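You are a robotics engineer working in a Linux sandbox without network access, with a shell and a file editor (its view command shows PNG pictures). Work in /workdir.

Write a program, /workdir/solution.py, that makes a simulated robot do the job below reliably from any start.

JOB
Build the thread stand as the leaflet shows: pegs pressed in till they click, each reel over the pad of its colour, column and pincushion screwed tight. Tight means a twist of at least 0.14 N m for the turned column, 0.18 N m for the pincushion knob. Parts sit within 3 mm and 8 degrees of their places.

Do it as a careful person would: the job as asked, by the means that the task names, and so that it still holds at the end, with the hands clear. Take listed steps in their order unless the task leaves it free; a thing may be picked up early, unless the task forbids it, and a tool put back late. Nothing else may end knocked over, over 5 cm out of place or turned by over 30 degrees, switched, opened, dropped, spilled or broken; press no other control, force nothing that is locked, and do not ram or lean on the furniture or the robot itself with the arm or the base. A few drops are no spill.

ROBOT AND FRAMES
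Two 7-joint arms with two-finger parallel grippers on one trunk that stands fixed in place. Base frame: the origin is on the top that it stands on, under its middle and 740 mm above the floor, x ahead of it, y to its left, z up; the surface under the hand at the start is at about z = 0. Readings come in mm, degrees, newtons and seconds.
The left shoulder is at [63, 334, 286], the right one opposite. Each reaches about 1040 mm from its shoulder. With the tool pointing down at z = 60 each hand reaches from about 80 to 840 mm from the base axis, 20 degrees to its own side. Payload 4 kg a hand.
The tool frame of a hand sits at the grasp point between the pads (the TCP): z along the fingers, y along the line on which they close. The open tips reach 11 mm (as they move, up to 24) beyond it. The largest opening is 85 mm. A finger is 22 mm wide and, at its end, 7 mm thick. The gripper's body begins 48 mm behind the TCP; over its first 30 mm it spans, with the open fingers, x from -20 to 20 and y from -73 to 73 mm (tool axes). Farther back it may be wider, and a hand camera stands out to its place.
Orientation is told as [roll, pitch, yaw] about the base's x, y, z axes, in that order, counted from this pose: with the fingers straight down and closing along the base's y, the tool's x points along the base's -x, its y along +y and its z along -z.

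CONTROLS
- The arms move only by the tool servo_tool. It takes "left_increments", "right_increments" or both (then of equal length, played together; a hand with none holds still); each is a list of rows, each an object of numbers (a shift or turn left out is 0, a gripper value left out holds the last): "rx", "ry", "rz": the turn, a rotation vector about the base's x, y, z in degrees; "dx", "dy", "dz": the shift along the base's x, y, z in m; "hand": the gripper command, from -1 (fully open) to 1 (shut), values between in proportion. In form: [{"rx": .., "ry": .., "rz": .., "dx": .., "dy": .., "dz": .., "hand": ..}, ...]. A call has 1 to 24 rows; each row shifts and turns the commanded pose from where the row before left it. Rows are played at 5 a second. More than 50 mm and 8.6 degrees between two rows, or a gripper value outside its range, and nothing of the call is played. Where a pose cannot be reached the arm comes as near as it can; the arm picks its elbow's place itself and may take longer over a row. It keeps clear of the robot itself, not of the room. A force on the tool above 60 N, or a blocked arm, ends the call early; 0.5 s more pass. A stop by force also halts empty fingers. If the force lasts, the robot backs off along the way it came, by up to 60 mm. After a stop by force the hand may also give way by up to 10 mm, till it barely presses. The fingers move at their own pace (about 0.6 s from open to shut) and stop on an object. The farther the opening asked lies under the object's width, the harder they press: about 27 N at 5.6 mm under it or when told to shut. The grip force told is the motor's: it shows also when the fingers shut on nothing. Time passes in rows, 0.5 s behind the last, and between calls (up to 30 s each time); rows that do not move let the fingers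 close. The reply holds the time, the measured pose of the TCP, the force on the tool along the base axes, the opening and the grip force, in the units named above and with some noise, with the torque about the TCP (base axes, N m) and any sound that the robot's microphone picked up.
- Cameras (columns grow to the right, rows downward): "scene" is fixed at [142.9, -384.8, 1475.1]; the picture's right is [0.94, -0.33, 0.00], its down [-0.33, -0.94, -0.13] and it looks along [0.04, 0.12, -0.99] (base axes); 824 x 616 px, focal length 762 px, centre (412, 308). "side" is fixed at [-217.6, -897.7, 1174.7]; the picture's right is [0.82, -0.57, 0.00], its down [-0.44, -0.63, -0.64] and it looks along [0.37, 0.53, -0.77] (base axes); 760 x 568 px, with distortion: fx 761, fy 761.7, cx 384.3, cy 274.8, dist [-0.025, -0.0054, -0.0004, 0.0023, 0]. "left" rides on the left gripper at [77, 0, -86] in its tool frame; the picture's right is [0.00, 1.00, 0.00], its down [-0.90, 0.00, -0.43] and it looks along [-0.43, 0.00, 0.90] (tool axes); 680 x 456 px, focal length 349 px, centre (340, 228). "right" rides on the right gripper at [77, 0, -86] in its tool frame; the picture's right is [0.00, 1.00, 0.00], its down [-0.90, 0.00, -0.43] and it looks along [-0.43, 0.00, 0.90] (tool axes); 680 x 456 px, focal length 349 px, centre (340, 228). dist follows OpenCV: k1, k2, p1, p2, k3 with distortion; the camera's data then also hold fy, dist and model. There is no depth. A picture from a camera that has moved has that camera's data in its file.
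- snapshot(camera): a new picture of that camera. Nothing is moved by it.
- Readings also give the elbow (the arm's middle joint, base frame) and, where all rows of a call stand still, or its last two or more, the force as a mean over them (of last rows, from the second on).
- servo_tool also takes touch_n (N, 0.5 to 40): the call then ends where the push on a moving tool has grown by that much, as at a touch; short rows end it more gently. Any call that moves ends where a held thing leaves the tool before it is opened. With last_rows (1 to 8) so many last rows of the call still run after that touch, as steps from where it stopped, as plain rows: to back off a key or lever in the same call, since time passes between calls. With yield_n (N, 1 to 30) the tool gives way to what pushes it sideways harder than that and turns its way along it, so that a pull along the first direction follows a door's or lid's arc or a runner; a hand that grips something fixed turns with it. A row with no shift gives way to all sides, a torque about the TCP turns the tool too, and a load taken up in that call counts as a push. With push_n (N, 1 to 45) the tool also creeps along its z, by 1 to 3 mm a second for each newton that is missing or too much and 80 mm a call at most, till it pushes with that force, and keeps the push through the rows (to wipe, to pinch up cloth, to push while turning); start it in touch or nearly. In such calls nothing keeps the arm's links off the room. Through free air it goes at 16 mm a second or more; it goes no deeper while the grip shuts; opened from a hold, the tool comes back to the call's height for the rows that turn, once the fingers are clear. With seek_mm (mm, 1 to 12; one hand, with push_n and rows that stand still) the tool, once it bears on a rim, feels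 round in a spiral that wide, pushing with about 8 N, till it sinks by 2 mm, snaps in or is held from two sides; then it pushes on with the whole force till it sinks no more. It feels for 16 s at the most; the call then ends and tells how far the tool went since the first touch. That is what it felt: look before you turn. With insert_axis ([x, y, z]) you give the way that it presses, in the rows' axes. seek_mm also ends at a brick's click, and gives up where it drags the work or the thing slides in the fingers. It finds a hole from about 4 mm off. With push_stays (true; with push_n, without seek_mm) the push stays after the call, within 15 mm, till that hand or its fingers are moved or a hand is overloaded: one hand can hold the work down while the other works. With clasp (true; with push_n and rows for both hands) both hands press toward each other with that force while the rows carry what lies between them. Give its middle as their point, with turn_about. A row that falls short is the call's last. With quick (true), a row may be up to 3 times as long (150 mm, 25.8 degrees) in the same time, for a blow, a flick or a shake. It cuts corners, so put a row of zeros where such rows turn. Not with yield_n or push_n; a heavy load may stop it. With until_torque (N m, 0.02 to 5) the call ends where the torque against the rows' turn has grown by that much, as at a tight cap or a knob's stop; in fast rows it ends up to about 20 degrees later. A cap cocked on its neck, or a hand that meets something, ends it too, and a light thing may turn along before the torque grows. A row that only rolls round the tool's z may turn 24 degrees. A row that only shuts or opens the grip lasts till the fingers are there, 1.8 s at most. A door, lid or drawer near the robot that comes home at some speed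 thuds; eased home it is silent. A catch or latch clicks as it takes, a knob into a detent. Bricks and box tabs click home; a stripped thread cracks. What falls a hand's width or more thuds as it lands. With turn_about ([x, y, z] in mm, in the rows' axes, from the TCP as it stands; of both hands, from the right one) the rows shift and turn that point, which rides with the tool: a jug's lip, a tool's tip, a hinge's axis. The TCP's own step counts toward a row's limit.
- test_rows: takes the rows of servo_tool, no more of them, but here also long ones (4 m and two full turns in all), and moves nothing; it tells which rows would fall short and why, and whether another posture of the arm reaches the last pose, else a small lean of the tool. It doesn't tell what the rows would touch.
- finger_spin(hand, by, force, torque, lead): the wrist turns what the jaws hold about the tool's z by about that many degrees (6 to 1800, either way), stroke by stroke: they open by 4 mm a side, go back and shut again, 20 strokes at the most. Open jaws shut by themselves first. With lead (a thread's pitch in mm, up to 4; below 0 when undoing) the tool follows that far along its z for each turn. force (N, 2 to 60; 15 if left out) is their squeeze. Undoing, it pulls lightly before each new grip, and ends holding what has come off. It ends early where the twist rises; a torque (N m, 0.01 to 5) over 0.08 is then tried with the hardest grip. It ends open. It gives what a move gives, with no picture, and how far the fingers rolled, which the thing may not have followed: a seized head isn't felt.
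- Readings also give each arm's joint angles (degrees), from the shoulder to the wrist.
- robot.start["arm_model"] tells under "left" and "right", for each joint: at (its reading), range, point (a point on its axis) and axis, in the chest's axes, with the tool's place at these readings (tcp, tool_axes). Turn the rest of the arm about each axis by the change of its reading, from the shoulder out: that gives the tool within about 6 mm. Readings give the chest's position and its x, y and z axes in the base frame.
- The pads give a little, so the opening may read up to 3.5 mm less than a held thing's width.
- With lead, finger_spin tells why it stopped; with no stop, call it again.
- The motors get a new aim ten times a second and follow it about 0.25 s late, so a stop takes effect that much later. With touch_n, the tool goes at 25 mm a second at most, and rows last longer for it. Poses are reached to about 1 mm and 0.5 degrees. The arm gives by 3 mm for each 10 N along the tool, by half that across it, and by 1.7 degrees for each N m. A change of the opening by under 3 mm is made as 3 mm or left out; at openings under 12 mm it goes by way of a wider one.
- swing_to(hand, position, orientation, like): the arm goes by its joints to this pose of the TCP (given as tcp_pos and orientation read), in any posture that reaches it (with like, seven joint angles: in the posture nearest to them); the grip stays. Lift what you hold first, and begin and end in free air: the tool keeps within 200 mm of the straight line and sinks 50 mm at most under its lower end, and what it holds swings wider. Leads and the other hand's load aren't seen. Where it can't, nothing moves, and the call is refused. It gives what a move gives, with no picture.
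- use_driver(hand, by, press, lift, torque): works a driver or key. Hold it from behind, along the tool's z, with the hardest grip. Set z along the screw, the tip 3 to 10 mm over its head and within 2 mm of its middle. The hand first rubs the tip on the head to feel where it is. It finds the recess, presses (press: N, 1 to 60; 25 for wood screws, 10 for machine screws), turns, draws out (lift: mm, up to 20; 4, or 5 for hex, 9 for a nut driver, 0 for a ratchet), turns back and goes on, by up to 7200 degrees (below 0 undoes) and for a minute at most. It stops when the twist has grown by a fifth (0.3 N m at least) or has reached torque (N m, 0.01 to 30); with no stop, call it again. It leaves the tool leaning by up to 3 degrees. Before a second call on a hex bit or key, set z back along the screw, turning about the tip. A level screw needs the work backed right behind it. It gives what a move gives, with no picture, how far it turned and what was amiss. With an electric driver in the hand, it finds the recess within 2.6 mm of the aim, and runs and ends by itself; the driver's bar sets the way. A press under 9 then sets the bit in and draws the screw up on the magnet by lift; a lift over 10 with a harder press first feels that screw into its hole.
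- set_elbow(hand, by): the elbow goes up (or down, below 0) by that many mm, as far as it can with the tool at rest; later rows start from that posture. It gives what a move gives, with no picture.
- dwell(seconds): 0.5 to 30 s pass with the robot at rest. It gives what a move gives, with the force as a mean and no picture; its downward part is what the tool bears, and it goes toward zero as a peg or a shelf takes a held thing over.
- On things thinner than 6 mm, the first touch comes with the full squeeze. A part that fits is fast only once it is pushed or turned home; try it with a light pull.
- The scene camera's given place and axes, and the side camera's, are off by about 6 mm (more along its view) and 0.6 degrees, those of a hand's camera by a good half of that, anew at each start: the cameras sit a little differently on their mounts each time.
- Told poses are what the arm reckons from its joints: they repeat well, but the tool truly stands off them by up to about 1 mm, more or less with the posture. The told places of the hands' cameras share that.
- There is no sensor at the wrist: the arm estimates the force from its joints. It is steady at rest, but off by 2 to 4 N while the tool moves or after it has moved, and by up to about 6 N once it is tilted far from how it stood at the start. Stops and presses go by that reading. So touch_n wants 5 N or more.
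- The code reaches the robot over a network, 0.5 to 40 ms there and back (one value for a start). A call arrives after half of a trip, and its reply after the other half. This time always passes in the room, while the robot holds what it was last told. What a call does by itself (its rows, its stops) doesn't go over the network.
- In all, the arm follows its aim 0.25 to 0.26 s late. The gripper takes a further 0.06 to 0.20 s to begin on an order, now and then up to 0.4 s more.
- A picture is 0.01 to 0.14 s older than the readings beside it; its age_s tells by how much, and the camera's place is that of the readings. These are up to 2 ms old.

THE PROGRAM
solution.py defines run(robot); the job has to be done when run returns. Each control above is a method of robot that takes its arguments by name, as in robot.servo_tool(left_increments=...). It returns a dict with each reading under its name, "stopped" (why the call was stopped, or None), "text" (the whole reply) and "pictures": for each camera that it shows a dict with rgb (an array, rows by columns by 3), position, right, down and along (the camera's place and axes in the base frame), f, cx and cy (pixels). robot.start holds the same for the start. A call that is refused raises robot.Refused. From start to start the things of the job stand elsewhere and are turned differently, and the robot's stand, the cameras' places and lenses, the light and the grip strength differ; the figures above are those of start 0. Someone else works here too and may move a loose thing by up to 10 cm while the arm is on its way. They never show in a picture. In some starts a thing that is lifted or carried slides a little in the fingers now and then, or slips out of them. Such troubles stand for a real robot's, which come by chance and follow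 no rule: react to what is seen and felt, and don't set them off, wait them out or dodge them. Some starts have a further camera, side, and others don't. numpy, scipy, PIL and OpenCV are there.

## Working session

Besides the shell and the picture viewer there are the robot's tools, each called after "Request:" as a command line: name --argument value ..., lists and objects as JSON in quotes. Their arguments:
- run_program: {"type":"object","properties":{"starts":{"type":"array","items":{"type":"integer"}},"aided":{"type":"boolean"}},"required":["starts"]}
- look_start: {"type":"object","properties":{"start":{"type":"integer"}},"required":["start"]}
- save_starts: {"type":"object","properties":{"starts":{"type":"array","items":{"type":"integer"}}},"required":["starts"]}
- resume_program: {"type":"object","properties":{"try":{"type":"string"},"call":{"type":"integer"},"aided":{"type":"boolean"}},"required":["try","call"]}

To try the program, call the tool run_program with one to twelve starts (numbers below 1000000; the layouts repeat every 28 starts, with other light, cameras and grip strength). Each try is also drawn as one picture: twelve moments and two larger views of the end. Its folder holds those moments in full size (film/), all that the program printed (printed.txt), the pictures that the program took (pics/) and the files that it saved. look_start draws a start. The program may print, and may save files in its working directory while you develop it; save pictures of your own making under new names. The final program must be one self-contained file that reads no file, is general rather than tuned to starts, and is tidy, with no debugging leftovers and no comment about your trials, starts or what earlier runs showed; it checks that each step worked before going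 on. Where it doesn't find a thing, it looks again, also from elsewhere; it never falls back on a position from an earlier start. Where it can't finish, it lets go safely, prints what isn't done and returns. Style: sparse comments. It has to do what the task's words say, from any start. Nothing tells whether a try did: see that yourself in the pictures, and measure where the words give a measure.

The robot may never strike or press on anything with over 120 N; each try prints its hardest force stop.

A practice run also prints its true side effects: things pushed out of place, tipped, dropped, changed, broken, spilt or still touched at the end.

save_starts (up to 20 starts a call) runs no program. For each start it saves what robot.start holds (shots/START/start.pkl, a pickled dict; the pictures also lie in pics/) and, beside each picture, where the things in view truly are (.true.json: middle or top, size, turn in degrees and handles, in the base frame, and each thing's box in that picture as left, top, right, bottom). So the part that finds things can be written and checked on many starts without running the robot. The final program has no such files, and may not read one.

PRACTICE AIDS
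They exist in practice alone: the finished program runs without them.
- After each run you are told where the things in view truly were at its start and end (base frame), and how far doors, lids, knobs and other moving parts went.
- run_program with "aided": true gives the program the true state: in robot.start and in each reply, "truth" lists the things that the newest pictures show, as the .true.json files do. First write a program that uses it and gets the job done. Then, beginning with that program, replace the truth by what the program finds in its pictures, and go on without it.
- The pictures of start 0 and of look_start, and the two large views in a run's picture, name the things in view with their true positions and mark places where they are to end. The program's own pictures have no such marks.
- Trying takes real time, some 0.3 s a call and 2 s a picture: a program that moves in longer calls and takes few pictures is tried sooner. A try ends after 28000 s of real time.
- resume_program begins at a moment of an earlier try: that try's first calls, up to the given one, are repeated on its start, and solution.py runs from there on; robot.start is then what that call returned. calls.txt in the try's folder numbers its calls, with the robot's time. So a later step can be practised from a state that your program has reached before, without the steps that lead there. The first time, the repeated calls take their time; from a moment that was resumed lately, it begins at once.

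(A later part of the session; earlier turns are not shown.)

Request:
run_program --starts '[78,79,80,81,82,83,84,85,86,87]' --aided true

```text
start 78: the program ran to its end; ended at 532 s after 327 calls; force stops 0; side effects: st peg3 is still touched; picture: runs/014_start78/film.png
truly, at the start (base frame, mm): thread stand foot middle [290.0, -161.0, 18.0], turned 156.0 degrees; red cotton reel middle [378.0, 143.0, 31.0], turned 58.0 degrees; yellow cotton reel middle [149.0, 110.0, 23.0], turned 70.0 degrees; green cotton reel middle [293.0, 193.0, 31.0], turned -97.0 degrees; blue cotton reel middle [169.0, 34.0, 15.0], turned 87.0 degrees; white cotton reel middle [201.0, 176.0, 31.0], turned 25.0 degrees; pin dish middle [299.0, -585.0, 14.0], turned 84.0 degrees; wooden peg middle [225.0, -330.0, 42.0], turned -90.0 degrees; wooden peg middle [225.0, -380.0, 42.0], turned -90.0 degrees; wooden peg middle [225.0, -430.0, 42.0], turned -90.0 degrees; wooden peg middle [225.0, -480.0, 42.0], turned -90.0 degrees; wooden peg middle [225.0, -530.0, 42.0], turned -90.0 degrees; turned column middle [300.0, -330.0, 63.0], turned -90.0 degrees; pincushion knob middle [397.0, -383.0, 33.0], turned 65.0 degrees; thread stand board middle [330.0, -430.0, 12.0], turned -90.0 degrees; thread stand leaflet middle [604.0, -82.0, 133.0], turned -96.0 degrees
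truly, at the end (base frame, mm): thread stand foot middle [290.0, -161.0, 18.0], turned 156.0 degrees; red cotton reel middle [378.0, 143.0, 31.0], turned 58.0 degrees; yellow cotton reel middle [149.0, 110.0, 23.0], turned 70.0 degrees; green cotton reel middle [293.0, 193.0, 31.0], turned -97.0 degrees; blue cotton reel middle [169.0, 34.0, 15.0], turned 87.0 degrees; white cotton reel middle [201.0, 176.0, 31.0], turned 25.0 degrees; pin dish middle [296.0, -590.0, 14.0], turned 86.0 degrees; wooden peg middle [312.0, -111.0, 56.0], turned -165.0 degrees; wooden peg middle [249.0, -125.0, 56.0], turned -86.0 degrees; wooden peg middle [243.0, -189.0, 56.0], turned -44.0 degrees; wooden peg middle [206.0, -524.0, 85.0], turned -105.0 degrees; wooden peg middle [345.0, -166.0, 56.0], turned -19.0 degrees; turned column middle [293.0, -336.0, 63.0], turned -90.0 degrees; pincushion knob middle [391.0, -389.0, 33.0], turned 65.0 degrees; thread stand board middle [323.0, -436.0, 12.0], turned -89.0 degrees; reel board middle [330.0, 100.0, 9.0], turned -90.0 degrees
Setback: injected.
Setback: injected.
Setback: the fingers did not get hold of the peg.
Setback: the peg is out of reach.
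Setback: the peg is out of reach.
Giving up: there is no place for the peg.
While clearing the hands: there is no place for the peg.
Not done: peg in the blue pad, red reel, yellow reel, green reel, blue reel, white reel, column, dish, knob.
sim 532 s, real 749 s

start 79: the program ran to its end; ended at 1301 s after 786 calls; force stops 0; side effects: none; picture: runs/014_start79/film.png
truly, at the start (base frame, mm): thread stand foot middle [226.0, 189.0, 18.0], turned -94.0 degrees; red cotton reel middle [298.0, 389.0, 31.0], turned -77.0 degrees; yellow cotton reel middle [159.0, 529.0, 31.0], turned -145.0 degrees; green cotton reel middle [290.0, 559.0, 31.0], turned 66.0 degrees; blue cotton reel middle [107.0, 431.0, 23.0], turned -69.0 degrees; white cotton reel middle [193.0, 475.0, 31.0], turned 13.0 degrees; pin dish middle [264.0, -238.0, 13.0], turned -38.0 degrees; wooden peg middle [175.0, 20.0, 42.0], turned -90.0 degrees; wooden peg middle [175.0, -30.0, 42.0], turned -90.0 degrees; wooden peg middle [175.0, -80.0, 42.0], turned -90.0 degrees; wooden peg middle [175.0, -130.0, 42.0], turned -90.0 degrees; wooden peg middle [175.0, -180.0, 42.0], turned -90.0 degrees; turned column middle [250.0, 20.0, 63.0], turned -90.0 degrees; pincushion knob middle [281.0, -111.0, 33.0], turned 107.0 degrees; thread stand leaflet middle [547.0, 100.0, 133.0], turned -90.0 degrees; thread stand board middle [280.0, -80.0, 12.0], turned -90.0 degrees
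truly, at the end (base frame, mm): thread stand foot middle [226.0, 189.0, 18.0], turned -94.0 degrees; red cotton reel middle [171.0, 194.0, 56.0], turned -82.0 degrees; yellow cotton reel middle [205.0, 139.0, 56.0], turned 110.0 degrees; green cotton reel middle [267.0, 154.0, 56.0], turned -58.0 degrees; blue cotton reel middle [272.0, 219.0, 56.0], turned -128.0 degrees; white cotton reel middle [213.0, 243.0, 56.0], turned -35.0 degrees; pin dish middle [226.0, 190.0, 115.0], turned 1.0 degrees; wooden peg middle [171.0, 193.0, 56.0], turned -76.0 degrees; wooden peg middle [205.0, 138.0, 56.0], turned 62.0 degrees; wooden peg middle [268.0, 154.0, 56.0], turned -61.0 degrees; wooden peg middle [273.0, 219.0, 56.0], turned -165.0 degrees; wooden peg middle [213.0, 243.0, 56.0], turned -69.0 degrees; turned column middle [226.0, 189.0, 77.0], turned -87.0 degrees; pincushion knob middle [344.0, -277.0, 25.0], turned 68.0 degrees; reel board middle [280.0, 450.0, 9.0], turned -90.0 degrees; thread stand board middle [280.0, -80.0, 12.0], turned -90.0 degrees
Setback: injected.
Setback: injected.
Setback: the fingers did not get hold of the peg.
Setback: the peg is not where it was.
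Setback: injected.
Setback: injected.
Setback: injected.
Setback: the foot is not to be seen.
Setback: the foot is not where it was.
Setback: the foot is not where it was.
Setback: the foot is not where it was.
Setback: the foot is not where it was.
Setback: the foot is not where it was.
Setback: the foot is not to be seen.
Giving up: the knob could not be fitted.
Not done: knob.
sim 1301 s, real 1995 s

start 80: the program ran to its end; ended at 852 s after 541 calls; force stops 0; side effects: none; picture: runs/014_start80/film.png
truly, at the start (base frame, mm): thread stand foot middle [236.0, 235.0, 18.0], turned 109.0 degrees; red cotton reel middle [255.0, 594.0, 31.0], turned 88.0 degrees; yellow cotton reel middle [114.0, 506.0, 31.0], turned -71.0 degrees; green cotton reel middle [191.0, 514.0, 31.0], turned 131.0 degrees; blue cotton reel middle [28.0, 440.0, 23.0], turned 83.0 degrees; white cotton reel middle [50.0, 599.0, 23.0], turned 96.0 degrees; pin dish middle [215.0, -108.0, 16.0], turned -90.0 degrees; wooden peg middle [125.0, 70.0, 42.0], turned -90.0 degrees; wooden peg middle [125.0, 20.0, 42.0], turned -90.0 degrees; wooden peg middle [125.0, -30.0, 42.0], turned -90.0 degrees; wooden peg middle [125.0, -80.0, 42.0], turned -90.0 degrees; wooden peg middle [125.0, -130.0, 42.0], turned -90.0 degrees; turned column middle [200.0, 70.0, 63.0], turned -90.0 degrees; pincushion knob middle [308.0, -121.0, 33.0], turned 76.0 degrees; thread stand leaflet middle [478.0, 319.0, 133.0], turned -88.0 degrees; reel board middle [225.0, 516.0, 9.0], turned -91.0 degrees
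truly, at the end (base frame, mm): thread stand foot middle [236.0, 235.0, 18.0], turned 109.0 degrees; red cotton reel middle [255.0, 594.0, 31.0], turned 88.0 degrees; yellow cotton reel middle [114.0, 506.0, 31.0], turned -71.0 degrees; green cotton reel middle [191.0, 514.0, 31.0], turned 131.0 degrees; blue cotton reel middle [28.0, 440.0, 23.0], turned 83.0 degrees; white cotton reel middle [50.0, 599.0, 23.0], turned 96.0 degrees; pin dish middle [222.0, -111.0, 16.0], turned -88.0 degrees; wooden peg middle [191.0, 189.0, 60.0], turned -91.0 degrees; wooden peg middle [236.0, 290.0, 56.0], turned -4.0 degrees; wooden peg middle [184.0, 252.0, 56.0], turned -32.0 degrees; wooden peg middle [288.0, 253.0, 56.0], turned -108.0 degrees; wooden peg middle [269.0, 191.0, 56.0], turned -62.0 degrees; turned column middle [202.0, 65.0, 63.0], turned -88.0 degrees; pincushion knob middle [315.0, -120.0, 33.0], turned 78.0 degrees; reel board middle [225.0, 516.0, 9.0], turned -91.0 degrees; thread stand leaflet middle [478.0, 319.0, 133.0], turned -88.0 degrees
Setback: injected.
Setback: injected.
Setback: the peg is out of reach.
Setback: the peg is not where it was.
Setback: the peg is out of reach.
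Setback: the peg is not to be seen.
Setback: the peg is not to be seen.
Setback: the peg in the blue pad is not in its place.
Setback: the peg is not to be seen.
Setback: the peg is not to be seen.
Setback: the peg is not to be seen.
Setback: the peg is not to be seen.
Giving up: the peg in the blue pad could not be fitted.
Not done: peg in the blue pad, red reel, yellow reel, green reel, blue reel, white reel, column, dish, knob.
sim 852 s, real 1232 s

start 81: the program ran to its end; ended at 877 s after 563 calls; force stops 0; side effects: none; picture: runs/014_start81/film.png
truly, at the start (base frame, mm): thread stand foot middle [290.0, -71.0, 18.0], turned -71.0 degrees; red cotton reel middle [387.0, 289.0, 31.0], turned -46.0 degrees; yellow cotton reel middle [156.0, 322.0, 23.0], turned 29.0 degrees; green cotton reel middle [397.0, 141.0, 31.0], turned -79.0 degrees; blue cotton reel middle [147.0, 121.0, 23.0], turned -95.0 degrees; white cotton reel middle [212.0, 243.0, 31.0], turned 69.0 degrees; pin dish middle [321.0, -453.0, 16.0], turned 71.0 degrees; wooden peg middle [225.0, -230.0, 42.0], turned -90.0 degrees; wooden peg middle [225.0, -280.0, 42.0], turned -90.0 degrees; wooden peg middle [225.0, -330.0, 42.0], turned -90.0 degrees; wooden peg middle [225.0, -380.0, 42.0], turned -90.0 degrees; wooden peg middle [225.0, -430.0, 42.0], turned -90.0 degrees; turned column middle [300.0, -230.0, 63.0], turned -90.0 degrees; pincushion knob middle [409.0, -219.0, 33.0], turned 117.0 degrees; thread stand leaflet middle [587.0, -61.0, 133.0], turned -88.0 degrees; thread stand board middle [330.0, -330.0, 12.0], turned -90.0 degrees
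truly, at the end (base frame, mm): thread stand foot middle [290.0, -71.0, 18.0], turned -71.0 degrees; red cotton reel middle [387.0, 289.0, 31.0], turned -46.0 degrees; yellow cotton reel middle [156.0, 322.0, 23.0], turned 29.0 degrees; green cotton reel middle [397.0, 141.0, 31.0], turned -79.0 degrees; blue cotton reel middle [147.0, 121.0, 23.0], turned -95.0 degrees; white cotton reel middle [212.0, 243.0, 31.0], turned 69.0 degrees; pin dish middle [321.0, -452.0, 16.0], turned 71.0 degrees; wooden peg middle [226.0, -163.0, 4.0], turned -150.0 degrees; wooden peg middle [343.0, -87.0, 56.0], turned -87.0 degrees; wooden peg middle [257.0, -27.0, 56.0], turned -72.0 degrees; wooden peg middle [239.0, -89.0, 56.0], turned -59.0 degrees; wooden peg middle [225.0, -418.0, 50.0], turned -96.0 degrees; turned column middle [300.0, -229.0, 63.0], turned -90.0 degrees; pincushion knob middle [409.0, -219.0, 33.0], turned 117.0 degrees; thread stand board middle [330.0, -329.0, 12.0], turned -90.0 degrees; reel board middle [330.0, 200.0, 9.0], turned -90.0 degrees
Setback: injected.
Setback: the peg in the yellow pad is not in its place.
Setback: injected.
Setback: injected.
Setback: the peg is out of reach.
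Setback: the peg is not where it was.
Setback: the peg is out of reach.
Setback: the peg is out of reach.
Setback: the peg is not where it was.
Setback: the peg is out of reach.
Setback: the peg is out of reach.
Setback: the peg is not where it was.
Giving up: the peg in the yellow pad could not be fitted.
Not done: peg in the yellow pad, peg in the blue pad, red reel, yellow reel, green reel, blue reel, white reel, column, dish, knob.
sim 876 s, real 1185 s

start 82: the program ran to its end; ended at 557 s after 344 calls; force stops 0; side effects: none; picture: runs/014_start82/film.png
truly, at the start (base frame, mm): thread stand foot middle [309.0, -152.0, 18.0], turned -84.0 degrees; red cotton reel middle [351.0, 145.0, 31.0], turned -179.0 degrees; yellow cotton reel middle [167.0, 115.0, 23.0], turned -117.0 degrees; green cotton reel middle [398.0, -4.0, 31.0], turned 173.0 degrees; blue cotton reel middle [132.0, -10.0, 23.0], turned 169.0 degrees; white cotton reel middle [203.0, 198.0, 31.0], turned -165.0 degrees; pin dish middle [315.0, -508.0, 16.0], turned -90.0 degrees; wooden peg middle [225.0, -330.0, 42.0], turned -90.0 degrees; wooden peg middle [225.0, -380.0, 42.0], turned -90.0 degrees; wooden peg middle [225.0, -430.0, 42.0], turned -90.0 degrees; wooden peg middle [225.0, -480.0, 42.0], turned -90.0 degrees; wooden peg middle [225.0, -530.0, 42.0], turned -90.0 degrees; turned column middle [300.0, -330.0, 63.0], turned -90.0 degrees; pincushion knob middle [329.0, -398.0, 33.0], turned -5.0 degrees; thread stand leaflet middle [589.0, -68.0, 133.0], turned -88.0 degrees; thread stand board middle [330.0, -430.0, 12.0], turned -90.0 degrees
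truly, at the end (base frame, mm): thread stand foot middle [309.0, -152.0, 18.0], turned -84.0 degrees; red cotton reel middle [351.0, 145.0, 31.0], turned -179.0 degrees; yellow cotton reel middle [167.0, 115.0, 23.0], turned -117.0 degrees; green cotton reel middle [398.0, -4.0, 31.0], turned 173.0 degrees; blue cotton reel middle [132.0, -10.0, 23.0], turned 169.0 degrees; white cotton reel middle [203.0, 198.0, 31.0], turned -165.0 degrees; pin dish middle [315.0, -508.0, 16.0], turned -90.0 degrees; wooden peg middle [255.0, -157.0, 56.0], turned -117.0 degrees; wooden peg middle [298.0, -205.0, 56.0], turned -74.0 degrees; wooden peg middle [143.0, -577.0, 4.0], turned -134.0 degrees; wooden peg middle [351.0, -115.0, 56.0], turned -48.0 degrees; wooden peg middle [287.0, -101.0, 56.0], turned -5.0 degrees; turned column middle [300.0, -330.0, 63.0], turned -90.0 degrees; pincushion knob middle [329.0, -398.0, 33.0], turned -5.0 degrees; thread stand board middle [330.0, -430.0, 12.0], turned -90.0 degrees
Setback: injected.
Setback: the peg is out of reach.
Setback: the peg is not to be seen.
Setback: the right arm stopped in row 10 (right hand): the held thing left the tool.
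Setback: the peg is not where it was.
Setback: the peg is out of reach.
Setback: the fingers did not get hold of the peg.
Setback: the left arm fell short.
Setback: the left arm fell short.
Setback: the left arm fell short.
Setback: the left arm fell short.
Setback: the left arm fell short.
Giving up: the peg in the green pad could not be fitted.
While clearing the hands: the left arm fell short.
Not done: peg in the green pad, red reel, yellow reel, green reel, blue reel, white reel, column, dish, knob.
sim 557 s, real 763 s

start 83: the program ran to its end; ended at 955 s after 633 calls; force stops 0; side effects: none; picture: runs/014_start83/film.png
truly, at the start (base frame, mm): thread stand foot middle [303.0, -74.0, 18.0], turned -96.0 degrees; red cotton reel middle [300.0, 215.0, 31.0], turned -33.0 degrees; yellow cotton reel middle [181.0, 311.0, 27.0], turned 67.0 degrees; green cotton reel middle [289.0, 369.0, 15.0], turned 174.0 degrees; blue cotton reel middle [124.0, 159.0, 23.0], turned -123.0 degrees; white cotton reel middle [235.0, 200.0, 31.0], turned -90.0 degrees; pin dish middle [310.0, -397.0, 16.0], turned 134.0 degrees; wooden peg middle [225.0, -230.0, 42.0], turned -90.0 degrees; wooden peg middle [225.0, -280.0, 42.0], turned -90.0 degrees; wooden peg middle [225.0, -330.0, 42.0], turned -90.0 degrees; wooden peg middle [225.0, -380.0, 42.0], turned -90.0 degrees; wooden peg middle [225.0, -430.0, 42.0], turned -90.0 degrees; turned column middle [300.0, -230.0, 63.0], turned -90.0 degrees; pincushion knob middle [403.0, -277.0, 33.0], turned -170.0 degrees; thread stand leaflet middle [600.0, -107.0, 133.0], turned -89.0 degrees; thread stand board middle [330.0, -330.0, 12.0], turned -90.0 degrees
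truly, at the end (base frame, mm): thread stand foot middle [303.0, -74.0, 18.0], turned -96.0 degrees; red cotton reel middle [249.0, -67.0, 56.0], turned -21.0 degrees; yellow cotton reel middle [130.0, 594.0, 13.0], turned 90.0 degrees; green cotton reel middle [344.0, -110.0, 56.0], turned -4.0 degrees; blue cotton reel middle [352.0, -46.0, 56.0], turned -163.0 degrees; white cotton reel middle [292.0, -19.0, 56.0], turned -121.0 degrees; pin dish middle [310.0, -397.0, 16.0], turned 134.0 degrees; wooden peg middle [249.0, -67.0, 56.0], turned -73.0 degrees; wooden peg middle [281.0, -124.0, 56.0], turned -79.0 degrees; wooden peg middle [344.0, -111.0, 56.0], turned -75.0 degrees; wooden peg middle [351.0, -46.0, 56.0], turned -16.0 degrees; wooden peg middle [292.0, -20.0, 56.0], turned -16.0 degrees; turned column middle [300.0, -229.0, 63.0], turned -90.0 degrees; pincushion knob middle [403.0, -277.0, 33.0], turned -170.0 degrees; thread stand board middle [330.0, -329.0, 12.0], turned -90.0 degrees; reel board middle [330.0, 200.0, 9.0], turned -90.0 degrees
Setback: injected.
Setback: injected.
Setback: the yellow reel is not to be seen.
Setback: the yellow reel is not to be seen.
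Setback: the yellow reel is not to be seen.
Setback: the yellow reel is not to be seen.
Setback: the yellow reel is not to be seen.
Setback: the yellow reel is not to be seen.
Setback: the yellow reel is not to be seen.
Setback: the yellow reel is not to be seen.
Setback: the yellow reel is not to be seen.
Setback: the yellow reel is not to be seen.
Giving up: the yellow reel could not be fitted.
Not done: yellow reel, column, dish, knob.
sim 955 s, real 1286 s

start 84: the program ran to its end; ended at 857 s after 527 calls; force stops 0; side effects: none; picture: runs/014_start84/film.png
truly, at the start (base frame, mm): thread stand foot middle [358.0, -146.0, 18.0], turned 97.0 degrees; red cotton reel middle [381.0, 148.0, 31.0], turned 84.0 degrees; yellow cotton reel middle [152.0, 214.0, 23.0], turned -110.0 degrees; green cotton reel middle [324.0, 261.0, 23.0], turned -54.0 degrees; blue cotton reel middle [222.0, 33.0, 31.0], turned 61.0 degrees; white cotton reel middle [159.0, 126.0, 23.0], turned 177.0 degrees; pin dish middle [324.0, -586.0, 14.0], turned -34.0 degrees; wooden peg middle [225.0, -330.0, 42.0], turned -90.0 degrees; wooden peg middle [225.0, -380.0, 42.0], turned -90.0 degrees; wooden peg middle [225.0, -430.0, 42.0], turned -90.0 degrees; wooden peg middle [225.0, -480.0, 42.0], turned -90.0 degrees; wooden peg middle [225.0, -530.0, 42.0], turned -90.0 degrees; turned column middle [300.0, -330.0, 63.0], turned -90.0 degrees; pincushion knob middle [380.0, -346.0, 33.0], turned -164.0 degrees; reel board middle [330.0, 100.0, 9.0], turned -90.0 degrees; thread stand leaflet middle [611.0, -169.0, 133.0], turned -88.0 degrees
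truly, at the end (base frame, mm): thread stand foot middle [358.0, -146.0, 18.0], turned 97.0 degrees; red cotton reel middle [381.0, 148.0, 31.0], turned 84.0 degrees; yellow cotton reel middle [152.0, 214.0, 23.0], turned -110.0 degrees; green cotton reel middle [324.0, 261.0, 23.0], turned -54.0 degrees; blue cotton reel middle [222.0, 33.0, 31.0], turned 61.0 degrees; white cotton reel middle [159.0, 126.0, 23.0], turned 177.0 degrees; pin dish middle [322.0, -583.0, 13.0], turned -33.0 degrees; wooden peg middle [413.0, -139.0, 56.0], turned -101.0 degrees; wooden peg middle [369.0, -92.0, 56.0], turned -77.0 degrees; wooden peg middle [310.0, -119.0, 56.0], turned -44.0 degrees; wooden peg middle [144.0, -574.0, 4.0], turned 39.0 degrees; wooden peg middle [381.0, -195.0, 56.0], turned -29.0 degrees; turned column middle [302.0, -326.0, 63.0], turned -91.0 degrees; pincushion knob middle [381.0, -343.0, 33.0], turned -165.0 degrees; thread stand board middle [330.0, -426.0, 12.0], turned -91.0 degrees; reel board middle [330.0, 100.0, 9.0], turned -90.0 degrees
Setback: injected.
Setback: the fingers did not get hold of the peg.
Setback: the peg is not to be seen.
Setback: the peg is not where it was.
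Setback: the fingers did not get hold of the peg.
Setback: the peg is not to be seen.
Setback: the fingers did not get hold of the peg.
Setback: injected.
Setback: the fingers did not get hold of the peg.
Setback: the peg is out of reach.
Setback: the peg is out of reach.
Setback: the peg is out of reach.
Giving up: the peg in the blue pad could not be fitted.
Not done: peg in the blue pad, red reel, yellow reel, green reel, blue reel, white reel, column, dish, knob.
sim 857 s, real 1166 s

start 85: the program ran to its end; ended at 1247 s after 630 calls; force stops 0; side effects: none; picture: runs/014_start85/film.png
truly, at the start (base frame, mm): thread stand foot middle [267.0, 189.0, 18.0], turned -87.0 degrees; red cotton reel middle [247.0, 606.0, 26.0], turned -105.0 degrees; yellow cotton reel middle [215.0, 517.0, 31.0], turned 149.0 degrees; green cotton reel middle [252.0, 350.0, 31.0], turned 165.0 degrees; blue cotton reel middle [170.0, 404.0, 31.0], turned -25.0 degrees; white cotton reel middle [110.0, 531.0, 23.0], turned 175.0 degrees; pin dish middle [271.0, -220.0, 15.0], turned -142.0 degrees; wooden peg middle [175.0, 20.0, 42.0], turned -90.0 degrees; wooden peg middle [175.0, -30.0, 42.0], turned -90.0 degrees; wooden peg middle [175.0, -80.0, 42.0], turned -90.0 degrees; wooden peg middle [175.0, -130.0, 42.0], turned -90.0 degrees; wooden peg middle [175.0, -180.0, 42.0], turned -90.0 degrees; turned column middle [250.0, 20.0, 63.0], turned -90.0 degrees; pincushion knob middle [358.0, -35.0, 33.0], turned 42.0 degrees; thread stand leaflet middle [565.0, 157.0, 133.0], turned -90.0 degrees; reel board middle [280.0, 450.0, 9.0], turned -90.0 degrees
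truly, at the end (base frame, mm): thread stand foot middle [266.0, 190.0, 18.0], turned -139.0 degrees; red cotton reel middle [229.0, 231.0, 56.0], turned 111.0 degrees; yellow cotton reel middle [216.0, 167.0, 56.0], turned 35.0 degrees; green cotton reel middle [271.0, 135.0, 56.0], turned 114.0 degrees; blue cotton reel middle [320.0, 178.0, 56.0], turned 171.0 degrees; white cotton reel middle [294.0, 237.0, 56.0], turned 26.0 degrees; pin dish middle [266.0, 190.0, 115.0], turned -28.0 degrees; wooden peg middle [230.0, 231.0, 56.0], turned -112.0 degrees; wooden peg middle [215.0, 168.0, 56.0], turned -139.0 degrees; wooden peg middle [271.0, 135.0, 56.0], turned -97.0 degrees; wooden peg middle [320.0, 177.0, 56.0], turned -108.0 degrees; wooden peg middle [294.0, 237.0, 56.0], turned -128.0 degrees; turned column middle [266.0, 190.0, 77.0], turned -124.0 degrees; pincushion knob middle [266.0, 190.0, 148.0], turned -3.0 degrees; reel board middle [280.0, 450.0, 9.0], turned -90.0 degrees; thread stand board middle [279.0, -79.0, 12.0], turned -90.0 degrees
Setback: the right arm stopped in row 6 (right hand): the held thing left the tool.
Setback: injected.
Setback: the peg is not to be seen.
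Setback: the peg is not to be seen.
Setback: the right arm stopped in row 10 (right hand): the held thing left the tool.
Setback: the right arm fell short.
Setback: the right arm fell short.
Setback: injected.
The thread stand is built.
sim 1247 s, real 2392 s

start 86: the program ran to its end; ended at 615 s after 405 calls; force stops 0; side effects: none; picture: runs/014_start86/film.png
truly, at the start (base frame, mm): thread stand foot middle [292.0, -70.0, 18.0], turned 73.0 degrees; red cotton reel middle [359.0, 211.0, 31.0], turned -113.0 degrees; yellow cotton reel middle [160.0, 235.0, 23.0], turned 95.0 degrees; green cotton reel middle [377.0, 280.0, 31.0], turned 133.0 degrees; blue cotton reel middle [157.0, 174.0, 15.0], turned 78.0 degrees; white cotton reel middle [164.0, 298.0, 15.0], turned -95.0 degrees; pin dish middle [302.0, -451.0, 16.0], turned -89.0 degrees; wooden peg middle [225.0, -230.0, 42.0], turned -90.0 degrees; wooden peg middle [225.0, -280.0, 42.0], turned -90.0 degrees; wooden peg middle [225.0, -330.0, 42.0], turned -90.0 degrees; wooden peg middle [225.0, -380.0, 42.0], turned -90.0 degrees; wooden peg middle [225.0, -430.0, 42.0], turned -90.0 degrees; turned column middle [300.0, -230.0, 63.0], turned -90.0 degrees; pincushion knob middle [391.0, -220.0, 33.0], turned -128.0 degrees; thread stand leaflet middle [603.0, -21.0, 133.0], turned -84.0 degrees; thread stand board middle [330.0, -330.0, 12.0], turned -90.0 degrees
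truly, at the end (base frame, mm): thread stand foot middle [292.0, -70.0, 18.0], turned 73.0 degrees; red cotton reel middle [359.0, 211.0, 31.0], turned -113.0 degrees; yellow cotton reel middle [160.0, 235.0, 23.0], turned 95.0 degrees; green cotton reel middle [377.0, 280.0, 31.0], turned 133.0 degrees; blue cotton reel middle [157.0, 174.0, 15.0], turned 78.0 degrees; white cotton reel middle [164.0, 298.0, 15.0], turned -95.0 degrees; pin dish middle [298.0, -451.0, 16.0], turned -89.0 degrees; wooden peg middle [259.0, -25.0, 56.0], turned -102.0 degrees; wooden peg middle [324.0, -25.0, 56.0], turned -88.0 degrees; wooden peg middle [240.0, -87.0, 56.0], turned -105.0 degrees; wooden peg middle [251.0, -404.0, 12.0], turned 97.0 degrees; wooden peg middle [344.0, -86.0, 56.0], turned -44.0 degrees; turned column middle [296.0, -230.0, 63.0], turned -90.0 degrees; pincushion knob middle [387.0, -220.0, 33.0], turned -128.0 degrees; thread stand board middle [326.0, -330.0, 12.0], turned -90.0 degrees; reel board middle [330.0, 200.0, 9.0], turned -90.0 degrees
Setback: injected.
Setback: injected.
Setback: injected.
Setback: the left arm fell short.
Setback: the left arm fell short.
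Setback: the left arm fell short.
Setback: the left arm fell short.
Setback: the left arm fell short.
Setback: the left arm fell short.
Setback: the peg is out of reach.
Setback: injected.
Setback: the peg is out of reach.
Giving up: the peg in the white pad could not be fitted.
Not done: peg in the white pad, red reel, yellow reel, green reel, blue reel, white reel, column, dish, knob.
sim 615 s, real 794 s

start 87: the program ran to its end; ended at 1427 s after 864 calls; force stops 0; side effects: none; picture: runs/014_start87/film.png
truly, at the start (base frame, mm): thread stand foot middle [300.0, 134.0, 18.0], turned -65.0 degrees; red cotton reel middle [292.0, 510.0, 31.0], turned 12.0 degrees; yellow cotton reel middle [157.0, 530.0, 23.0], turned -125.0 degrees; green cotton reel middle [296.0, 276.0, 31.0], turned -26.0 degrees; blue cotton reel middle [163.0, 356.0, 16.0], turned 95.0 degrees; white cotton reel middle [147.0, 441.0, 23.0], turned 33.0 degrees; pin dish middle [319.0, -264.0, 16.0], turned 177.0 degrees; wooden peg middle [225.0, -30.0, 42.0], turned -90.0 degrees; wooden peg middle [225.0, -80.0, 42.0], turned -90.0 degrees; wooden peg middle [225.0, -130.0, 42.0], turned -90.0 degrees; wooden peg middle [225.0, -180.0, 42.0], turned -90.0 degrees; wooden peg middle [225.0, -230.0, 42.0], turned -90.0 degrees; turned column middle [300.0, -30.0, 63.0], turned -90.0 degrees; pincushion knob middle [344.0, -98.0, 33.0], turned -113.0 degrees; thread stand leaflet middle [590.0, 219.0, 133.0], turned -93.0 degrees; thread stand board middle [330.0, -130.0, 12.0], turned -90.0 degrees
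truly, at the end (base frame, mm): thread stand foot middle [299.0, 135.0, 18.0], turned -65.0 degrees; red cotton reel middle [250.0, 111.0, 56.0], turned -48.0 degrees; yellow cotton reel middle [307.0, 80.0, 56.0], turned 26.0 degrees; green cotton reel middle [354.0, 125.0, 56.0], turned -24.0 degrees; blue cotton reel middle [326.0, 183.0, 56.0], turned -120.0 degrees; white cotton reel middle [262.0, 175.0, 56.0], turned 13.0 degrees; pin dish middle [299.0, 135.0, 115.0], turned -60.0 degrees; wooden peg middle [250.0, 111.0, 56.0], turned 105.0 degrees; wooden peg middle [306.0, 80.0, 56.0], turned -75.0 degrees; wooden peg middle [353.0, 124.0, 56.0], turned -48.0 degrees; wooden peg middle [326.0, 183.0, 56.0], turned -61.0 degrees; wooden peg middle [262.0, 175.0, 56.0], turned 43.0 degrees; turned column middle [299.0, 135.0, 77.0], turned 70.0 degrees; pincushion knob middle [147.0, 101.0, 25.0], turned 101.0 degrees; reel board middle [330.0, 400.0, 9.0], turned -90.0 degrees; thread stand board middle [315.0, -102.0, 12.0], turned -100.0 degrees
Setback: injected.
Setback: injected.
Setback: the peg is not where it was.
Setback: the foot is not where it was.
Setback: injected.
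Setback: injected.
Setback: injected.
Setback: the knob is not where it was.
Setback: injected.
Setback: the foot is not to be seen.
Setback: the foot is not where it was.
Setback: the foot is not where it was.
Setback: the foot is not to be seen.
Setback: the foot is not where it was.
Setback: the foot is not where it was.
Giving up: the knob could not be fitted.
Not done: knob.
sim 1427 s, real 2224 s
```

```bash
cd /workdir/runs; show(){ grep -v "   pic" $1/log.txt | awk -F'[][]' -v a=$2 -v b=$3 '$2>=a && $2<=b' | sed "s/<run_path>.//; s/stopped in row/row/; s/'in build', 'in g', //; s/'in g', //g; s/  */ /g" | cut -c1-${4:-210}; }; declare -f show > ../dev/show.sh; grep -n "fell short" 014_start8{2,5,6}/log.txt | sed "s/<run_path>.//; s/'in build', 'in g', //" | cut -c1-190; show 014_start82 500 560
```

```text
014_start82/log.txt:231:[545] TROUBLE Trouble: the left arm fell short ['in survey', 'in sweep', 'in travel']
014_start82/log.txt:233:[547] TROUBLE Trouble: the left arm fell short ['in survey', 'in sweep', 'in travel']
014_start82/log.txt:235:[548] TROUBLE Trouble: the left arm fell short ['in survey', 'in sweep', 'in travel']
014_start82/log.txt:237:[550] TROUBLE Trouble: the left arm fell short ['in survey', 'in sweep', 'in travel']
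014_start82/log.txt:239:[551] TROUBLE Trouble: the left arm fell short ['in survey', 'in sweep', 'in travel']
014_start85/log.txt:299:[676] TROUBLE Trouble: the right arm fell short ['in install', 'in fetch', 'in pick_up', 'in g', 'in close_in', 'in travel']
014_start85/log.txt:302:[684] TROUBLE Trouble: the right arm fell short ['in install', 'in fetch', 'in pick_up', 'in go', 'in park', 'in travel']
014_start86/log.txt:134:[322] TROUBLE Trouble: the left arm fell short ['in survey', 'in sweep', 'in travel']
014_start86/log.txt:136:[324] TROUBLE Trouble: the left arm fell short ['in survey', 'in sweep', 'in travel']
014_start86/log.txt:138:[326] TROUBLE Trouble: the left arm fell short ['in survey', 'in sweep', 'in travel']
014_start86/log.txt:140:[326] TROUBLE Trouble: the left arm fell short ['in survey', 'in sweep', 'in travel']
014_start86/log.txt:142:[328] TROUBLE Trouble: the left arm fell short ['in survey', 'in sweep', 'in travel']
014_start86/log.txt:144:[330] TROUBLE Trouble: the left arm fell short ['in survey', 'in sweep', 'in travel']
[500] foot foot [ 309.1 -152. 17.5] t0.0 err [ 0.1 0. -0.5] tt0 turn -174.5 [0.9] 
[500] foot foot [ 309.1 -152. 17.5] t0.0 err [ 0.1 0. -0.5] tt0 turn -174.5 [0.9] 
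[500] parts 9 dish[ 315. -508. 16.]/0 knob[ 329. -398. 33.]/0 colu[ 300. -330. 62.]/0 red [350. 145. 31.]/1 yell[167. 115. 22.]/0 gree[396. -5. 30.]/0 blue[131. -10. 22.]/1 whit[203. 198. 32.]/0 peg[ 142. -577.
[500] STEP peg in the green pad call 302
[520] #304 swing_to r {} [ 227.9 -554.1 270. ] F [ 1.2 -1.5 -1.3] Tz 0.02 w 13.6 
[532] grasp left spin 180.0 lean -30 True 54 q [ 96. 77. -18. 38. 86. 55. -98.]
[532] refit peg [ 141.8 -576.7 3. ] t89.9 err [-0.2 -0.7 -1. ] tt90 S0.92 moved [-0.1 0.1 -0. ] 2
[536] #309 servo_tool l {'touch_n': 7.0} [ 103.6 -538.4 22.1] F [ 0. -1.9 -0.3] Tz 0.03 w 21.2 
[538] #310 servo_tool l {'touch_n': 5.0} [ 103.3 -539.4 20.1] F [ 0. -0.4 3.7] Tz 0.05 w 21.2 
[539] TROUBLE Trouble: the fingers did not get hold of the peg ['in install', 'in fetch', 'in pick_up', 'in _t', 'in take']
[542] SURVEY call 313
[545] TROUBLE Trouble: the left arm fell short ['in survey', 'in sweep', 'in travel']
[546] SURVEY call 315
[547] TROUBLE Trouble: the left arm fell short ['in survey', 'in sweep', 'in travel']
[548] SURVEY call 317
[548] TROUBLE Trouble: the left arm fell short ['in survey', 'in sweep', 'in travel']
[549] SURVEY call 319
[550] TROUBLE Trouble: the left arm fell short ['in survey', 'in sweep', 'in travel']
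[550] SURVEY call 321
[551] TROUBLE Trouble: the left arm fell short ['in survey', 'in sweep', 'in travel']
[552] no route left [ 103.6 -538.6 220. ] [338.5 359.1 270. ]
```

```bash
cd /workdir/runs; . ../dev/show.sh; for s in 85 82; do grep -B7 "left the tool" 014_start$s/log.txt | grep -v -E "   pic|TROUBLE" | sed "s/stopped in row/row/; s/  */ /g" | cut -c1-150; done; echo; show 014_start85 660 690 250
```

```text
[149] foot foot [267.4 188.7 17.5] t0.0 err [ 0.4 -0.3 -0.5] tt0 turn 182.5 [0.92] 
[149] height 21.4 peg [252.7 135.8 55.4] t0.0 err [-0.3 0.8 -0.6] tt0 [0.88, 0.79, 0.68]
[149] STEP peg in the green pad call 89
[152] grasp right spin 120.0 lean 0 False 54 q [ 60. 10. -4. 130. -0. 39. 4.]
[152] refit peg [175. -79.1 43.1] t0.3 err [0. 0.9 1.1] tt0 S0.93 moved [-1.1 0.5 -0.1] 2
[156] #93 servo_tool r {'touch_n': 7.0} [174.8 -79.4 74.8] F [-0.2 0.9 1.6] Tz -0.05 w 20.5 
[162] #98 servo_tool r {} [240.8 42.2 193.6] F [-0.4 0.3 1. ] Tz -0.10 w 0.0 row 6 (right hand): the held thing left the tool; the commanded ['heard: 
--
[418] #262 servo_tool l {'touch_n': 5.0} [117.7 -23.2 27.6] F [2.1 1.3 1.9] Tz 0.10 w 7.6 row 7 (left hand): the force on the tool changed by as much 
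[429] #266 swing_to l {} [227.7 553.8 269.6] F [0.1 1.1 0.4] Tz -0.05 w 13.7 
[433] grasp right spin 0.0 lean 60 False 54 q [ 30. 26. -24. 139. -58. 23. -41.]
[433] refit peg [93.9 0.4 2.7] t90.4 err [-0.1 0.4 -1.3] tt90 S0.98 moved [-1.1 0.4 -1.3] 2
[437] #270 servo_tool r {'touch_n': 7.0} [118.6 -23.8 27.7] F [0.3 0.7 0.1] Tz 0.07 w 21.6 
[439] #271 servo_tool r {'touch_n': 5.0} [118.3 -24.2 26.3] F [-0.3 0. 0.9] Tz 0.00 w 21.6 row 5 (right hand): the force on the tool changed by as muc
[444] #275 servo_tool r {} [322.3 -66.3 178.9] F [-0.6 0.2 -0.5] Tz -0.04 w 0.0 row 10 (right hand): the held thing left the tool; the commanded ['hea
[362] #215 swing_to r {} [ 175. -514.7 264.7] F [ 1.2 0. -1.5] Tz -0.04 w 84.9 
[365] grasp right spin 0.0 lean 60 False 40 q [-28. 30. -11. 120. 5. 60. -6.]
[365] refit peg [ 238.4 -399.7 10.8] t90.4 err [-1.6 0.3 -1.2] tt90 S0.96 moved [-1.6 0.5 -0.9] 2
[370] #219 servo_tool r {'touch_n': 7.0} [ 257.3 -406.4 35.4] F [-0.3 -1. 1. ] Tz -0.18 w 16.3 
[371] #220 servo_tool r {'touch_n': 5.0} [ 257.7 -406.6 34.4] F [ 0.2 -1.3 1.3] Tz -0.14 w 16.3 row 4 (right hand): the force on the tool changed by a
[375] put_down [ 121. -551. 7.] [ 0.7 -0.7 0. ]
[377] #224 servo_tool r {} [ 159.1 -589.2 76.7] F [-0.9 -2.8 3. ] Tz -0.32 w 0.0 row 10 (right hand): the held thing left the tool; the commanded 

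[661] #412 servo_tool r {'touch_n': 7.0} [314. 158.3 135. ] F [ 0.6 1.9 -0.3] Tz -0.01 w 31.0 
[667] #416 servo_tool r {'touch_n': 7.0} [313.3 158.9 74.1] F [0. 0.4 2.8] Tz -0.02 w 31.0 row 17 (right hand): the force on the tool changed by as much as 
[669] foot foot [267.4 188.6 17.5] t0.0 err [ 0.4 -0.4 -0.5] tt0 turn 182.6 [0.91] 
[669] height 32.5 green reel [312.7 158.6 55.5] t0.0 err [ 0.7 -0.4 -0.5] tt0 [0.48, 0.47, 0.26, 0.26, 0.33, 0.32, 0.33, 0.34, 0.34, 0.27, 0.16, 0.23]
[669] STEP blue reel call 419
[674] grasp right spin 285.0 lean 10 False 32 q [ 73. 69. -27. 29. 19. 78. 42.]
[674] refit blue reel [171.6 399.5 30.6] t15.9 err [ 1.6 -4.5 -0.4] tt0 S0.94 moved [ 0.5 -2.8 0.5] 12
[676] TROUBLE Trouble: the right arm fell short ['in install', 'in fetch', 'in pick_up', 'in close_in', 'in travel']
[677] STEP white reel call 424
[677] no route right [172.6 400.5 220. ] [ 339.8 -344.5 270. ]
[684] TROUBLE Trouble: the right arm fell short ['in install', 'in fetch', 'in pick_up', 'in go', 'in park', 'in travel']
[685] STEP blue reel call 426
```

```bash
cd /workdir/runs; . ../dev/show.sh; show 014_start78 300 540 170 | grep -v -E "foot foot|parts" | uniq | head -50
```

```text
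[302] height 21.8 peg [ 344.5 -167.3 55.8] t0.0 err [-0.5 -1.3 -0.2] tt0 [0.95, 0.95, 0.76]
[302] STEP peg in the red pad call 177
[314] grasp left spin 195.0 lean -75 True 66 q [ 50. 54. -22. 67. -4. 57. 36.]
[314] refit peg [ 244.5 -297.7 10.9] t90.4 err [-0.5 -0.7 -1.1] tt90 S0.90 moved [-0.4 -0.3 -0.2] 2
[319] #183 servo_tool l {'touch_n': 7.0} [ 246.5 -261.4 30.9] F [-0.2 -2.4 1.2] Tz -0.11 w 25.5 
[321] #184 servo_tool l {'touch_n': 5.0} [ 246.8 -261.2 29.5] F [-1.8 -2.4 1.2] Tz -0.01 w 25.5 row 6 (left hand): the force on the tool changed by as much as w 
[324] put_down [ 121. -124. 7.] [0.7 0.7 0. ]
[327] carried [ 121. -124. 7.] spin 180.0 w 8.0 q [ 49. 36. -27. 114. 13. 29. 53.]
[327] held peg [ 144.5 -100.2 50.8] t92.3 err [ 0.5 -0.2 -2.2] tt92 base [66.6 -0.7 30.7] was [65.6 -0. 31.8] tilt -82.3 [0.8, 0.82, 0.65, 0.49, 0.48, 0.78]
[330] #191 servo_tool l {'touch_n': 5.0} [169.7 -73.8 25.3] F [ 0.1 -2.2 1.8] Tz -0.09 w 8.0 row 7 (left hand): the force on the tool changed by as much as w 
[335] grasp left spin 180.0 lean -60 False 54 q [ 21. 42. -48. 119. 3. 23. 74.]
[335] refit peg [ 144.2 -100.9 3.9] t89.5 err [ 0.2 -0.9 -0.1] tt90 S0.88 moved [-0.8 -0.9 -0.1] 2
[340] #197 servo_tool l {'touch_n': 7.0} [167.5 -77.4 26.6] F [-2.6 1.3 0.2] Tz 0.18 w 21.5 
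[341] #198 servo_tool l {'touch_n': 5.0} [167.9 -77.4 26.4] F [-1.8 0.7 1. ] Tz 0.17 w 21.5 row 3 (left hand): the force on the tool changed by as much as w 
[346] #202 set_elbow l {'by': 200} [167.7 -77.1 102.2] F [-1.5 -0.3 2.1] Tz 0.10 w 7.5 
[354] carried [ 312. -111.4 22. ] spin 60.0 w 7.5 q [ 29. 48. 6. 108. -75. 68. -25.]
[354] held peg [ 313. -112.4 90.8] t1.3 err [ 1. -1.4 -1.2] tt1 base [46.3 1.3 54.7] was [47.3 0. 53.5] tilt -59.0 [0.63, 0.59, 0.62, 0.52, 0.63, 0.6]
[357] #207 servo_tool l {'touch_n': 7.0} [322.4 -92.7 103.5] F [ 0.2 -0.7 2.5] Tz -0.15 w 7.5 
[358] #208 servo_tool l {'touch_n': 7.0} [322.3 -93.1 90.4] F [-0.5 -0.3 8.8] Tz -0.11 w 7.5 
[360] #209 servo_tool l {} [322.8 -92.8 88.6] F [-2.3 3.8 21.5] Tz 0.14 w 7.5 ['heard: snap'] 
[364] height 21.4 peg [ 311.5 -113.2 55.4] t0.0 err [-0.5 -2.2 -0.6] tt0 [0.97, 0.73, 0.65]
[364] STEP peg in the blue pad call 213
[372] grasp right spin 0.0 lean 75 False 34 q [-36. 20. 18. 130. -6. 44. 13.]
[372] refit peg [ 205.1 -512.5 12. ] t90.7 err [ 0.1 -3.5 0. ] tt90 S0.65 moved [-0.2 -0.9 0.1] 2
[374] refit peg [ 206.3 -510.6 12.5] t91.8 err [ 1.3 -1.6 0.5] tt90 S0.80 moved [1.2 1.9 0.5] 2
[374] refit peg [ 204.7 -509.8 11.9] t89.7 err [-0.3 -0.8 -0.1] tt90 S0.92 moved [-1.5 0.8 -0.6] 2
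[379] #222 servo_tool r {'touch_n': 7.0} [ 209.7 -513.9 35.4] F [-1.2 -1.8 2.8] Tz -0.06 w 25.2 
[380] #223 servo_tool r {'touch_n': 5.0} [ 209.2 -513.9 33.8] F [-0.3 -0.9 0.8] Tz -0.07 w 25.5 row 4 (right hand): the force on the tool changed by as much as 
[382] TROUBLE Trouble: the fingers did not get hold of the peg ['in install', 'in fetch', 'in pick_up', 'in _t', 'in take']
[386] SURVEY call 227
[394] #232 swing_to r {} [230.6 -90.3 310.6] F [-0.5 -1.5 -0.3] Tz -0.25 w 84.8 
[410] STEP peg in the blue pad call 251
[410] TROUBLE Trouble: the peg is out of reach ['in install', 'in fetch', 'in pick_up']
[410] SURVEY call 251
[447] #262 swing_to r {} [204.6 -45.1 265. ] F [-1.6 0.5 -0.5] Tz -0.24 w 84.8 
[456] #271 swing_to r {} [ 315.1 -454.8 264.7] F [0.3 0.7 0.2] Tz -0.21 w 84.8 
[458] STEP peg in the blue pad call 273
[458] TROUBLE Trouble: the peg is out of reach ['in install', 'in fetch', 'in pick_up']
[458] SURVEY call 273
[486] #284 swing_to r {} [ 174.6 -514.6 270.3] F [ 0.3 -1.4 1. ] Tz -0.13 w 84.8 
[493] #287 swing_to r {} [220.2 -70.4 270.3] F [-0.3 0.5 -2. ] Tz -0.25 w 84.8 
[502] #296 swing_to r {} [ 329.7 -480.1 269.6] F [-0.7 0.5 -1. ] Tz -0.23 w 84.8 
[503] STEP peg in the blue pad call 298
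[523] grasp right spin 165.0 lean -90 True 66 q [-54. 20. 21. 134. -21. 42. 77.]
[523] refit peg [ 204.6 -513. 11.5] t90.3 err [-0.4 -1. -0.5] tt90 S0.90 moved [-0. 0.1 -0.3] 2
[527] #303 servo_tool r {'touch_n': 7.0} [ 176.4 -500.4 30.8] F [-0.1 -0.1 -0.3] Tz 0.07 w 26.0 
[529] #304 servo_tool r {'touch_n': 5.0} [ 176.6 -501.2 27.6] F [-0.9 -0.1 0.9] Tz -0.05 w 26.0 row 5 (right hand): the force on the tool changed by as much as 
[532] put_down [ 169. -599. 7.] [-0.7 0.7 -0. ]
[532] carried [ 169. -599. 7.] spin None w 8.0 q [-55. 20. 20. 135. -21. 42. 77.]
[532] put_down [ 145. -541. 7.] [ 0. -1. 0.]
```

```bash
cd /workdir/runs; . ../dev/show.sh; show 014_start78 531 540 200 | cut -c1-30 | sed 's/[-0-9. ]*\]$//; s/\[[-0-9. ]*$//' | cut -c1-16 | sort | uniq -c | sort -rn | head -5; show 014_start78 531 540 200 | sed -n 3,12p; echo; show 014_start84 150 860 330 | grep -E "grasp|refit|TROUBLE|touch_n.: 5|INJ|put_d|parts" | sed -E 's/dish.*whit[^ ]* [^ ]* [^ ]* //; s/\[.in .*//' | cut -c1-150 | head -60
```

```text
    155 [532] put_down 
    139 [532] carried 
     16 [532] carried [ 
      6 [532] put_down [
      6 [532] carried [1
[532] put_down [ 145. -541. 7.] [ 0. -1. 0.]
[532] carried [ 145. -541. 7.] spin None w 8.0 q [-55. 20. 20. 135. -21. 42. 77.]
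[532] put_down [ 121. -551. 7.] [ 0.7 -0.7 0. ]
[532] carried [ 121. -551. 7.] spin None w 8.0 q [-55. 20. 20. 135. -21. 42. 77.]
[532] put_down [ 111. -575. 7.] [ 1. -0. 0.]
[532] carried [ 111. -575. 7.] spin None w 8.0 q [-55. 20. 20. 135. -21. 42. 77.]
[532] put_down [ 121. -599. 7.] [0.7 0.7 0. ]
[532] carried [ 121. -599. 7.] spin None w 8.0 q [-55. 20. 20. 135. -21. 42. 77.]
[532] put_down [ 145. -609. 7.] [0. 1. 0.]
[532] carried [ 145. -609. 7.] spin None w 8.0 q [-55. 20. 20. 135. -21. 42. 77.]

[180] grasp right spin 165.0 lean -20 False 54 q [-44. 18. -28. 128. 15. 57. 4.]
[180] refit peg [ 224.8 -430.3 41.4] t0.6 err [-0.2 -0.3 -0.6] tt0 S0.95 moved [-0.7 0.4 -0.2] 2
[207] grasp right spin 195.0 lean -10 False 54 q [-21. 12. 25. 131. -6. 49. 7.]
[207] refit peg [ 225.1 -480.2 41.5] t0.6 err [ 0.1 -0.2 -0.5] tt0 S0.91 moved [-0.5 0.5 0.1] 2
[216] INJECT drop peg
[218] TROUBLE Trouble: injected 
[241] parts 10 peg[ 209. -509. 12.]/90 peg[ 225. -530. 42.]/0 ground -805.0 480.0 500.0 12
[259] grasp right spin 225.0 lean -10 False 54 q [-29. 15. 23. 125. -3. 50. 22.]
[259] refit peg [ 225.1 -530.1 41.2] t0.5 err [ 0.1 -0.1 -0.8] tt0 S0.86 moved [-0.4 0.4 -0.3] 2
[294] grasp right spin 345.0 lean 60 True 60 q [-63. 32. 44. 136. -49. 62. -28.]
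[294] refit peg [ 209. -507.7 10.8] t91.9 err [ 1. 0.3 -1.2] tt90 S0.81 moved [ 0. 1.1 -1.1] 2
[301] #184 servo_tool r {'touch_n': 5.0} [ 174.8 -505.1 30.4] F [-2.5 0.9 1.7] Tz -0.32 w 34.5 row 5 (right hand): the force on the tool changed by as
[303] TROUBLE Trouble: the fingers did not get hold of the peg 
[342] parts 8 ground -805.0 480.0 500.0 12
[342] TROUBLE Trouble: the peg is not to be seen 
[381] parts 9 blue[222. 34. 30.]/2 peg[ 225. -430. 42.]/2 ground -805.0 480.0 462.5 12
[403] grasp right spin 330.0 lean -20 False 54 q [-29. 17. -9. 127. 9. 58. 5.]
[403] refit peg [ 225.2 -430.1 41.8] t2.4 err [16.2 75.9 29.8] tt90 S0.46 moved [-0.3 -0. 0.3] 2
[403] TROUBLE Trouble: the peg is not where it was 
[429] parts 9 peg[ 225. -530. 42.]/1 ground -810.0 480.0 490.0 12
[450] grasp right spin 240.0 lean -10 False 54 q [-30. 14. 19. 126. -1. 49. 17.]
[450] refit peg [ 225.3 -530.2 42. ] t1.6 err [ 16.3 -24.2 30. ] tt90 S0.55 moved [-0. 0. 0.2] 2
[455] TROUBLE Trouble: the fingers did not get hold of the peg 
[481] parts 8 ground -810.0 480.0 500.0 12
[481] TROUBLE Trouble: the peg is not to be seen 
[520] parts 9 peg[ 210. -506. 12.]/89 ground -810.0 480.0 462.5 12
[548] grasp right spin 345.0 lean 60 True 66 q [-78. 29. 20. 132. -38. 56. -37.]
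[548] refit peg [ 210.7 -505.7 11.1] t89.5 err [ 1.7 0.3 -0.9] tt90 S0.85 moved [ 0.8 0.6 -0.6] 2
[556] #330 servo_tool r {'touch_n': 5.0} [ 169.2 -505.6 30.5] F [-1.4 0.6 0.5] Tz -0.25 w 34.5 row 6 (right hand): the force on the tool changed by as
[558] TROUBLE Trouble: the fingers did not get hold of the peg 
[588] parts 9 peg[ 211. -497. 12.]/90 ground -810.0 480.0 490.0 12
[614] grasp right spin 345.0 lean 60 True 60 q [-70. 29. 32. 136. -45. 57. -33.]
[614] refit peg [ 212.1 -496. 11.2] t90.1 err [ 1.1 -0. -0.8] tt90 S0.93 moved [ 0.9 1.1 -0.6] 2
[620] #364 servo_tool r {'touch_n': 5.0} [ 175.5 -501. 30. ] F [-0.2 0.8 1.2] Tz -0.17 w 25.5 row 5 (right hand): the force on the tool changed by as 
[624] INJECT drop peg
[625] TROUBLE Trouble: injected 
[662] parts 9 peg[ 229. -501. 12.]/90 ground -810.0 480.0 500.0 12
[683] grasp right spin 0.0 lean 60 False 60 q [-19. 31. 0. 118. 18. 58. 20.]
[683] refit peg [ 227.8 -501.7 11.4] t90.0 err [-0.2 -0.7 -0.6] tt90 S0.99 moved [-0.9 -0.3 -0.9] 2
[691] #406 servo_tool r {'touch_n': 5.0} [ 266.5 -493. 34.5] F [2.3 0.3 1.1] Tz -0.05 w 15.6 row 4 (right hand): the force on the tool changed by as m
[694] put_down [ 121. -551. 7.] [ 0.7 -0.7 0. ]
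[701] #413 servo_tool r {'touch_n': 5.0} [ 173.6 -602.7 27.3] F [ 0.2 2.3 -0.1] Tz -0.04 w 7.2 row 8 (right hand): the force on the tool changed by as
[713] grasp right spin 0.0 lean 60 False 60 q [-49. 38. 16. 107. -0. 66. 20.]
[713] refit peg [ 146.4 -574.7 3.7] t89.8 err [ 0.4 -0.7 -0.3] tt90 S0.99 moved [ 1.4 0.3 -0.3] 2
[719] #422 servo_tool r {'touch_n': 5.0} [ 173.6 -602.9 26.5] F [ 0.8 2. -0.2] Tz 0.10 w 16.8 row 4 (right hand): the force on the tool changed by as 
[721] TROUBLE Trouble: the fingers did not get hold of the peg 
[754] parts 9 peg[ 144. -575. 3.]/90 ground -810.0 480.0 490.0 12
[754] TROUBLE Trouble: the peg is out of reach 
[798] parts 9 peg[ 144. -575. 4.]/90 ground -810.0 480.0 490.0 12
[798] TROUBLE Trouble: the peg is out of reach 
[837] parts 9 peg[ 143. -576. 2.]/90 ground -810.0 480.0 500.0 12
[837] TROUBLE Trouble: the peg is out of reach 
```

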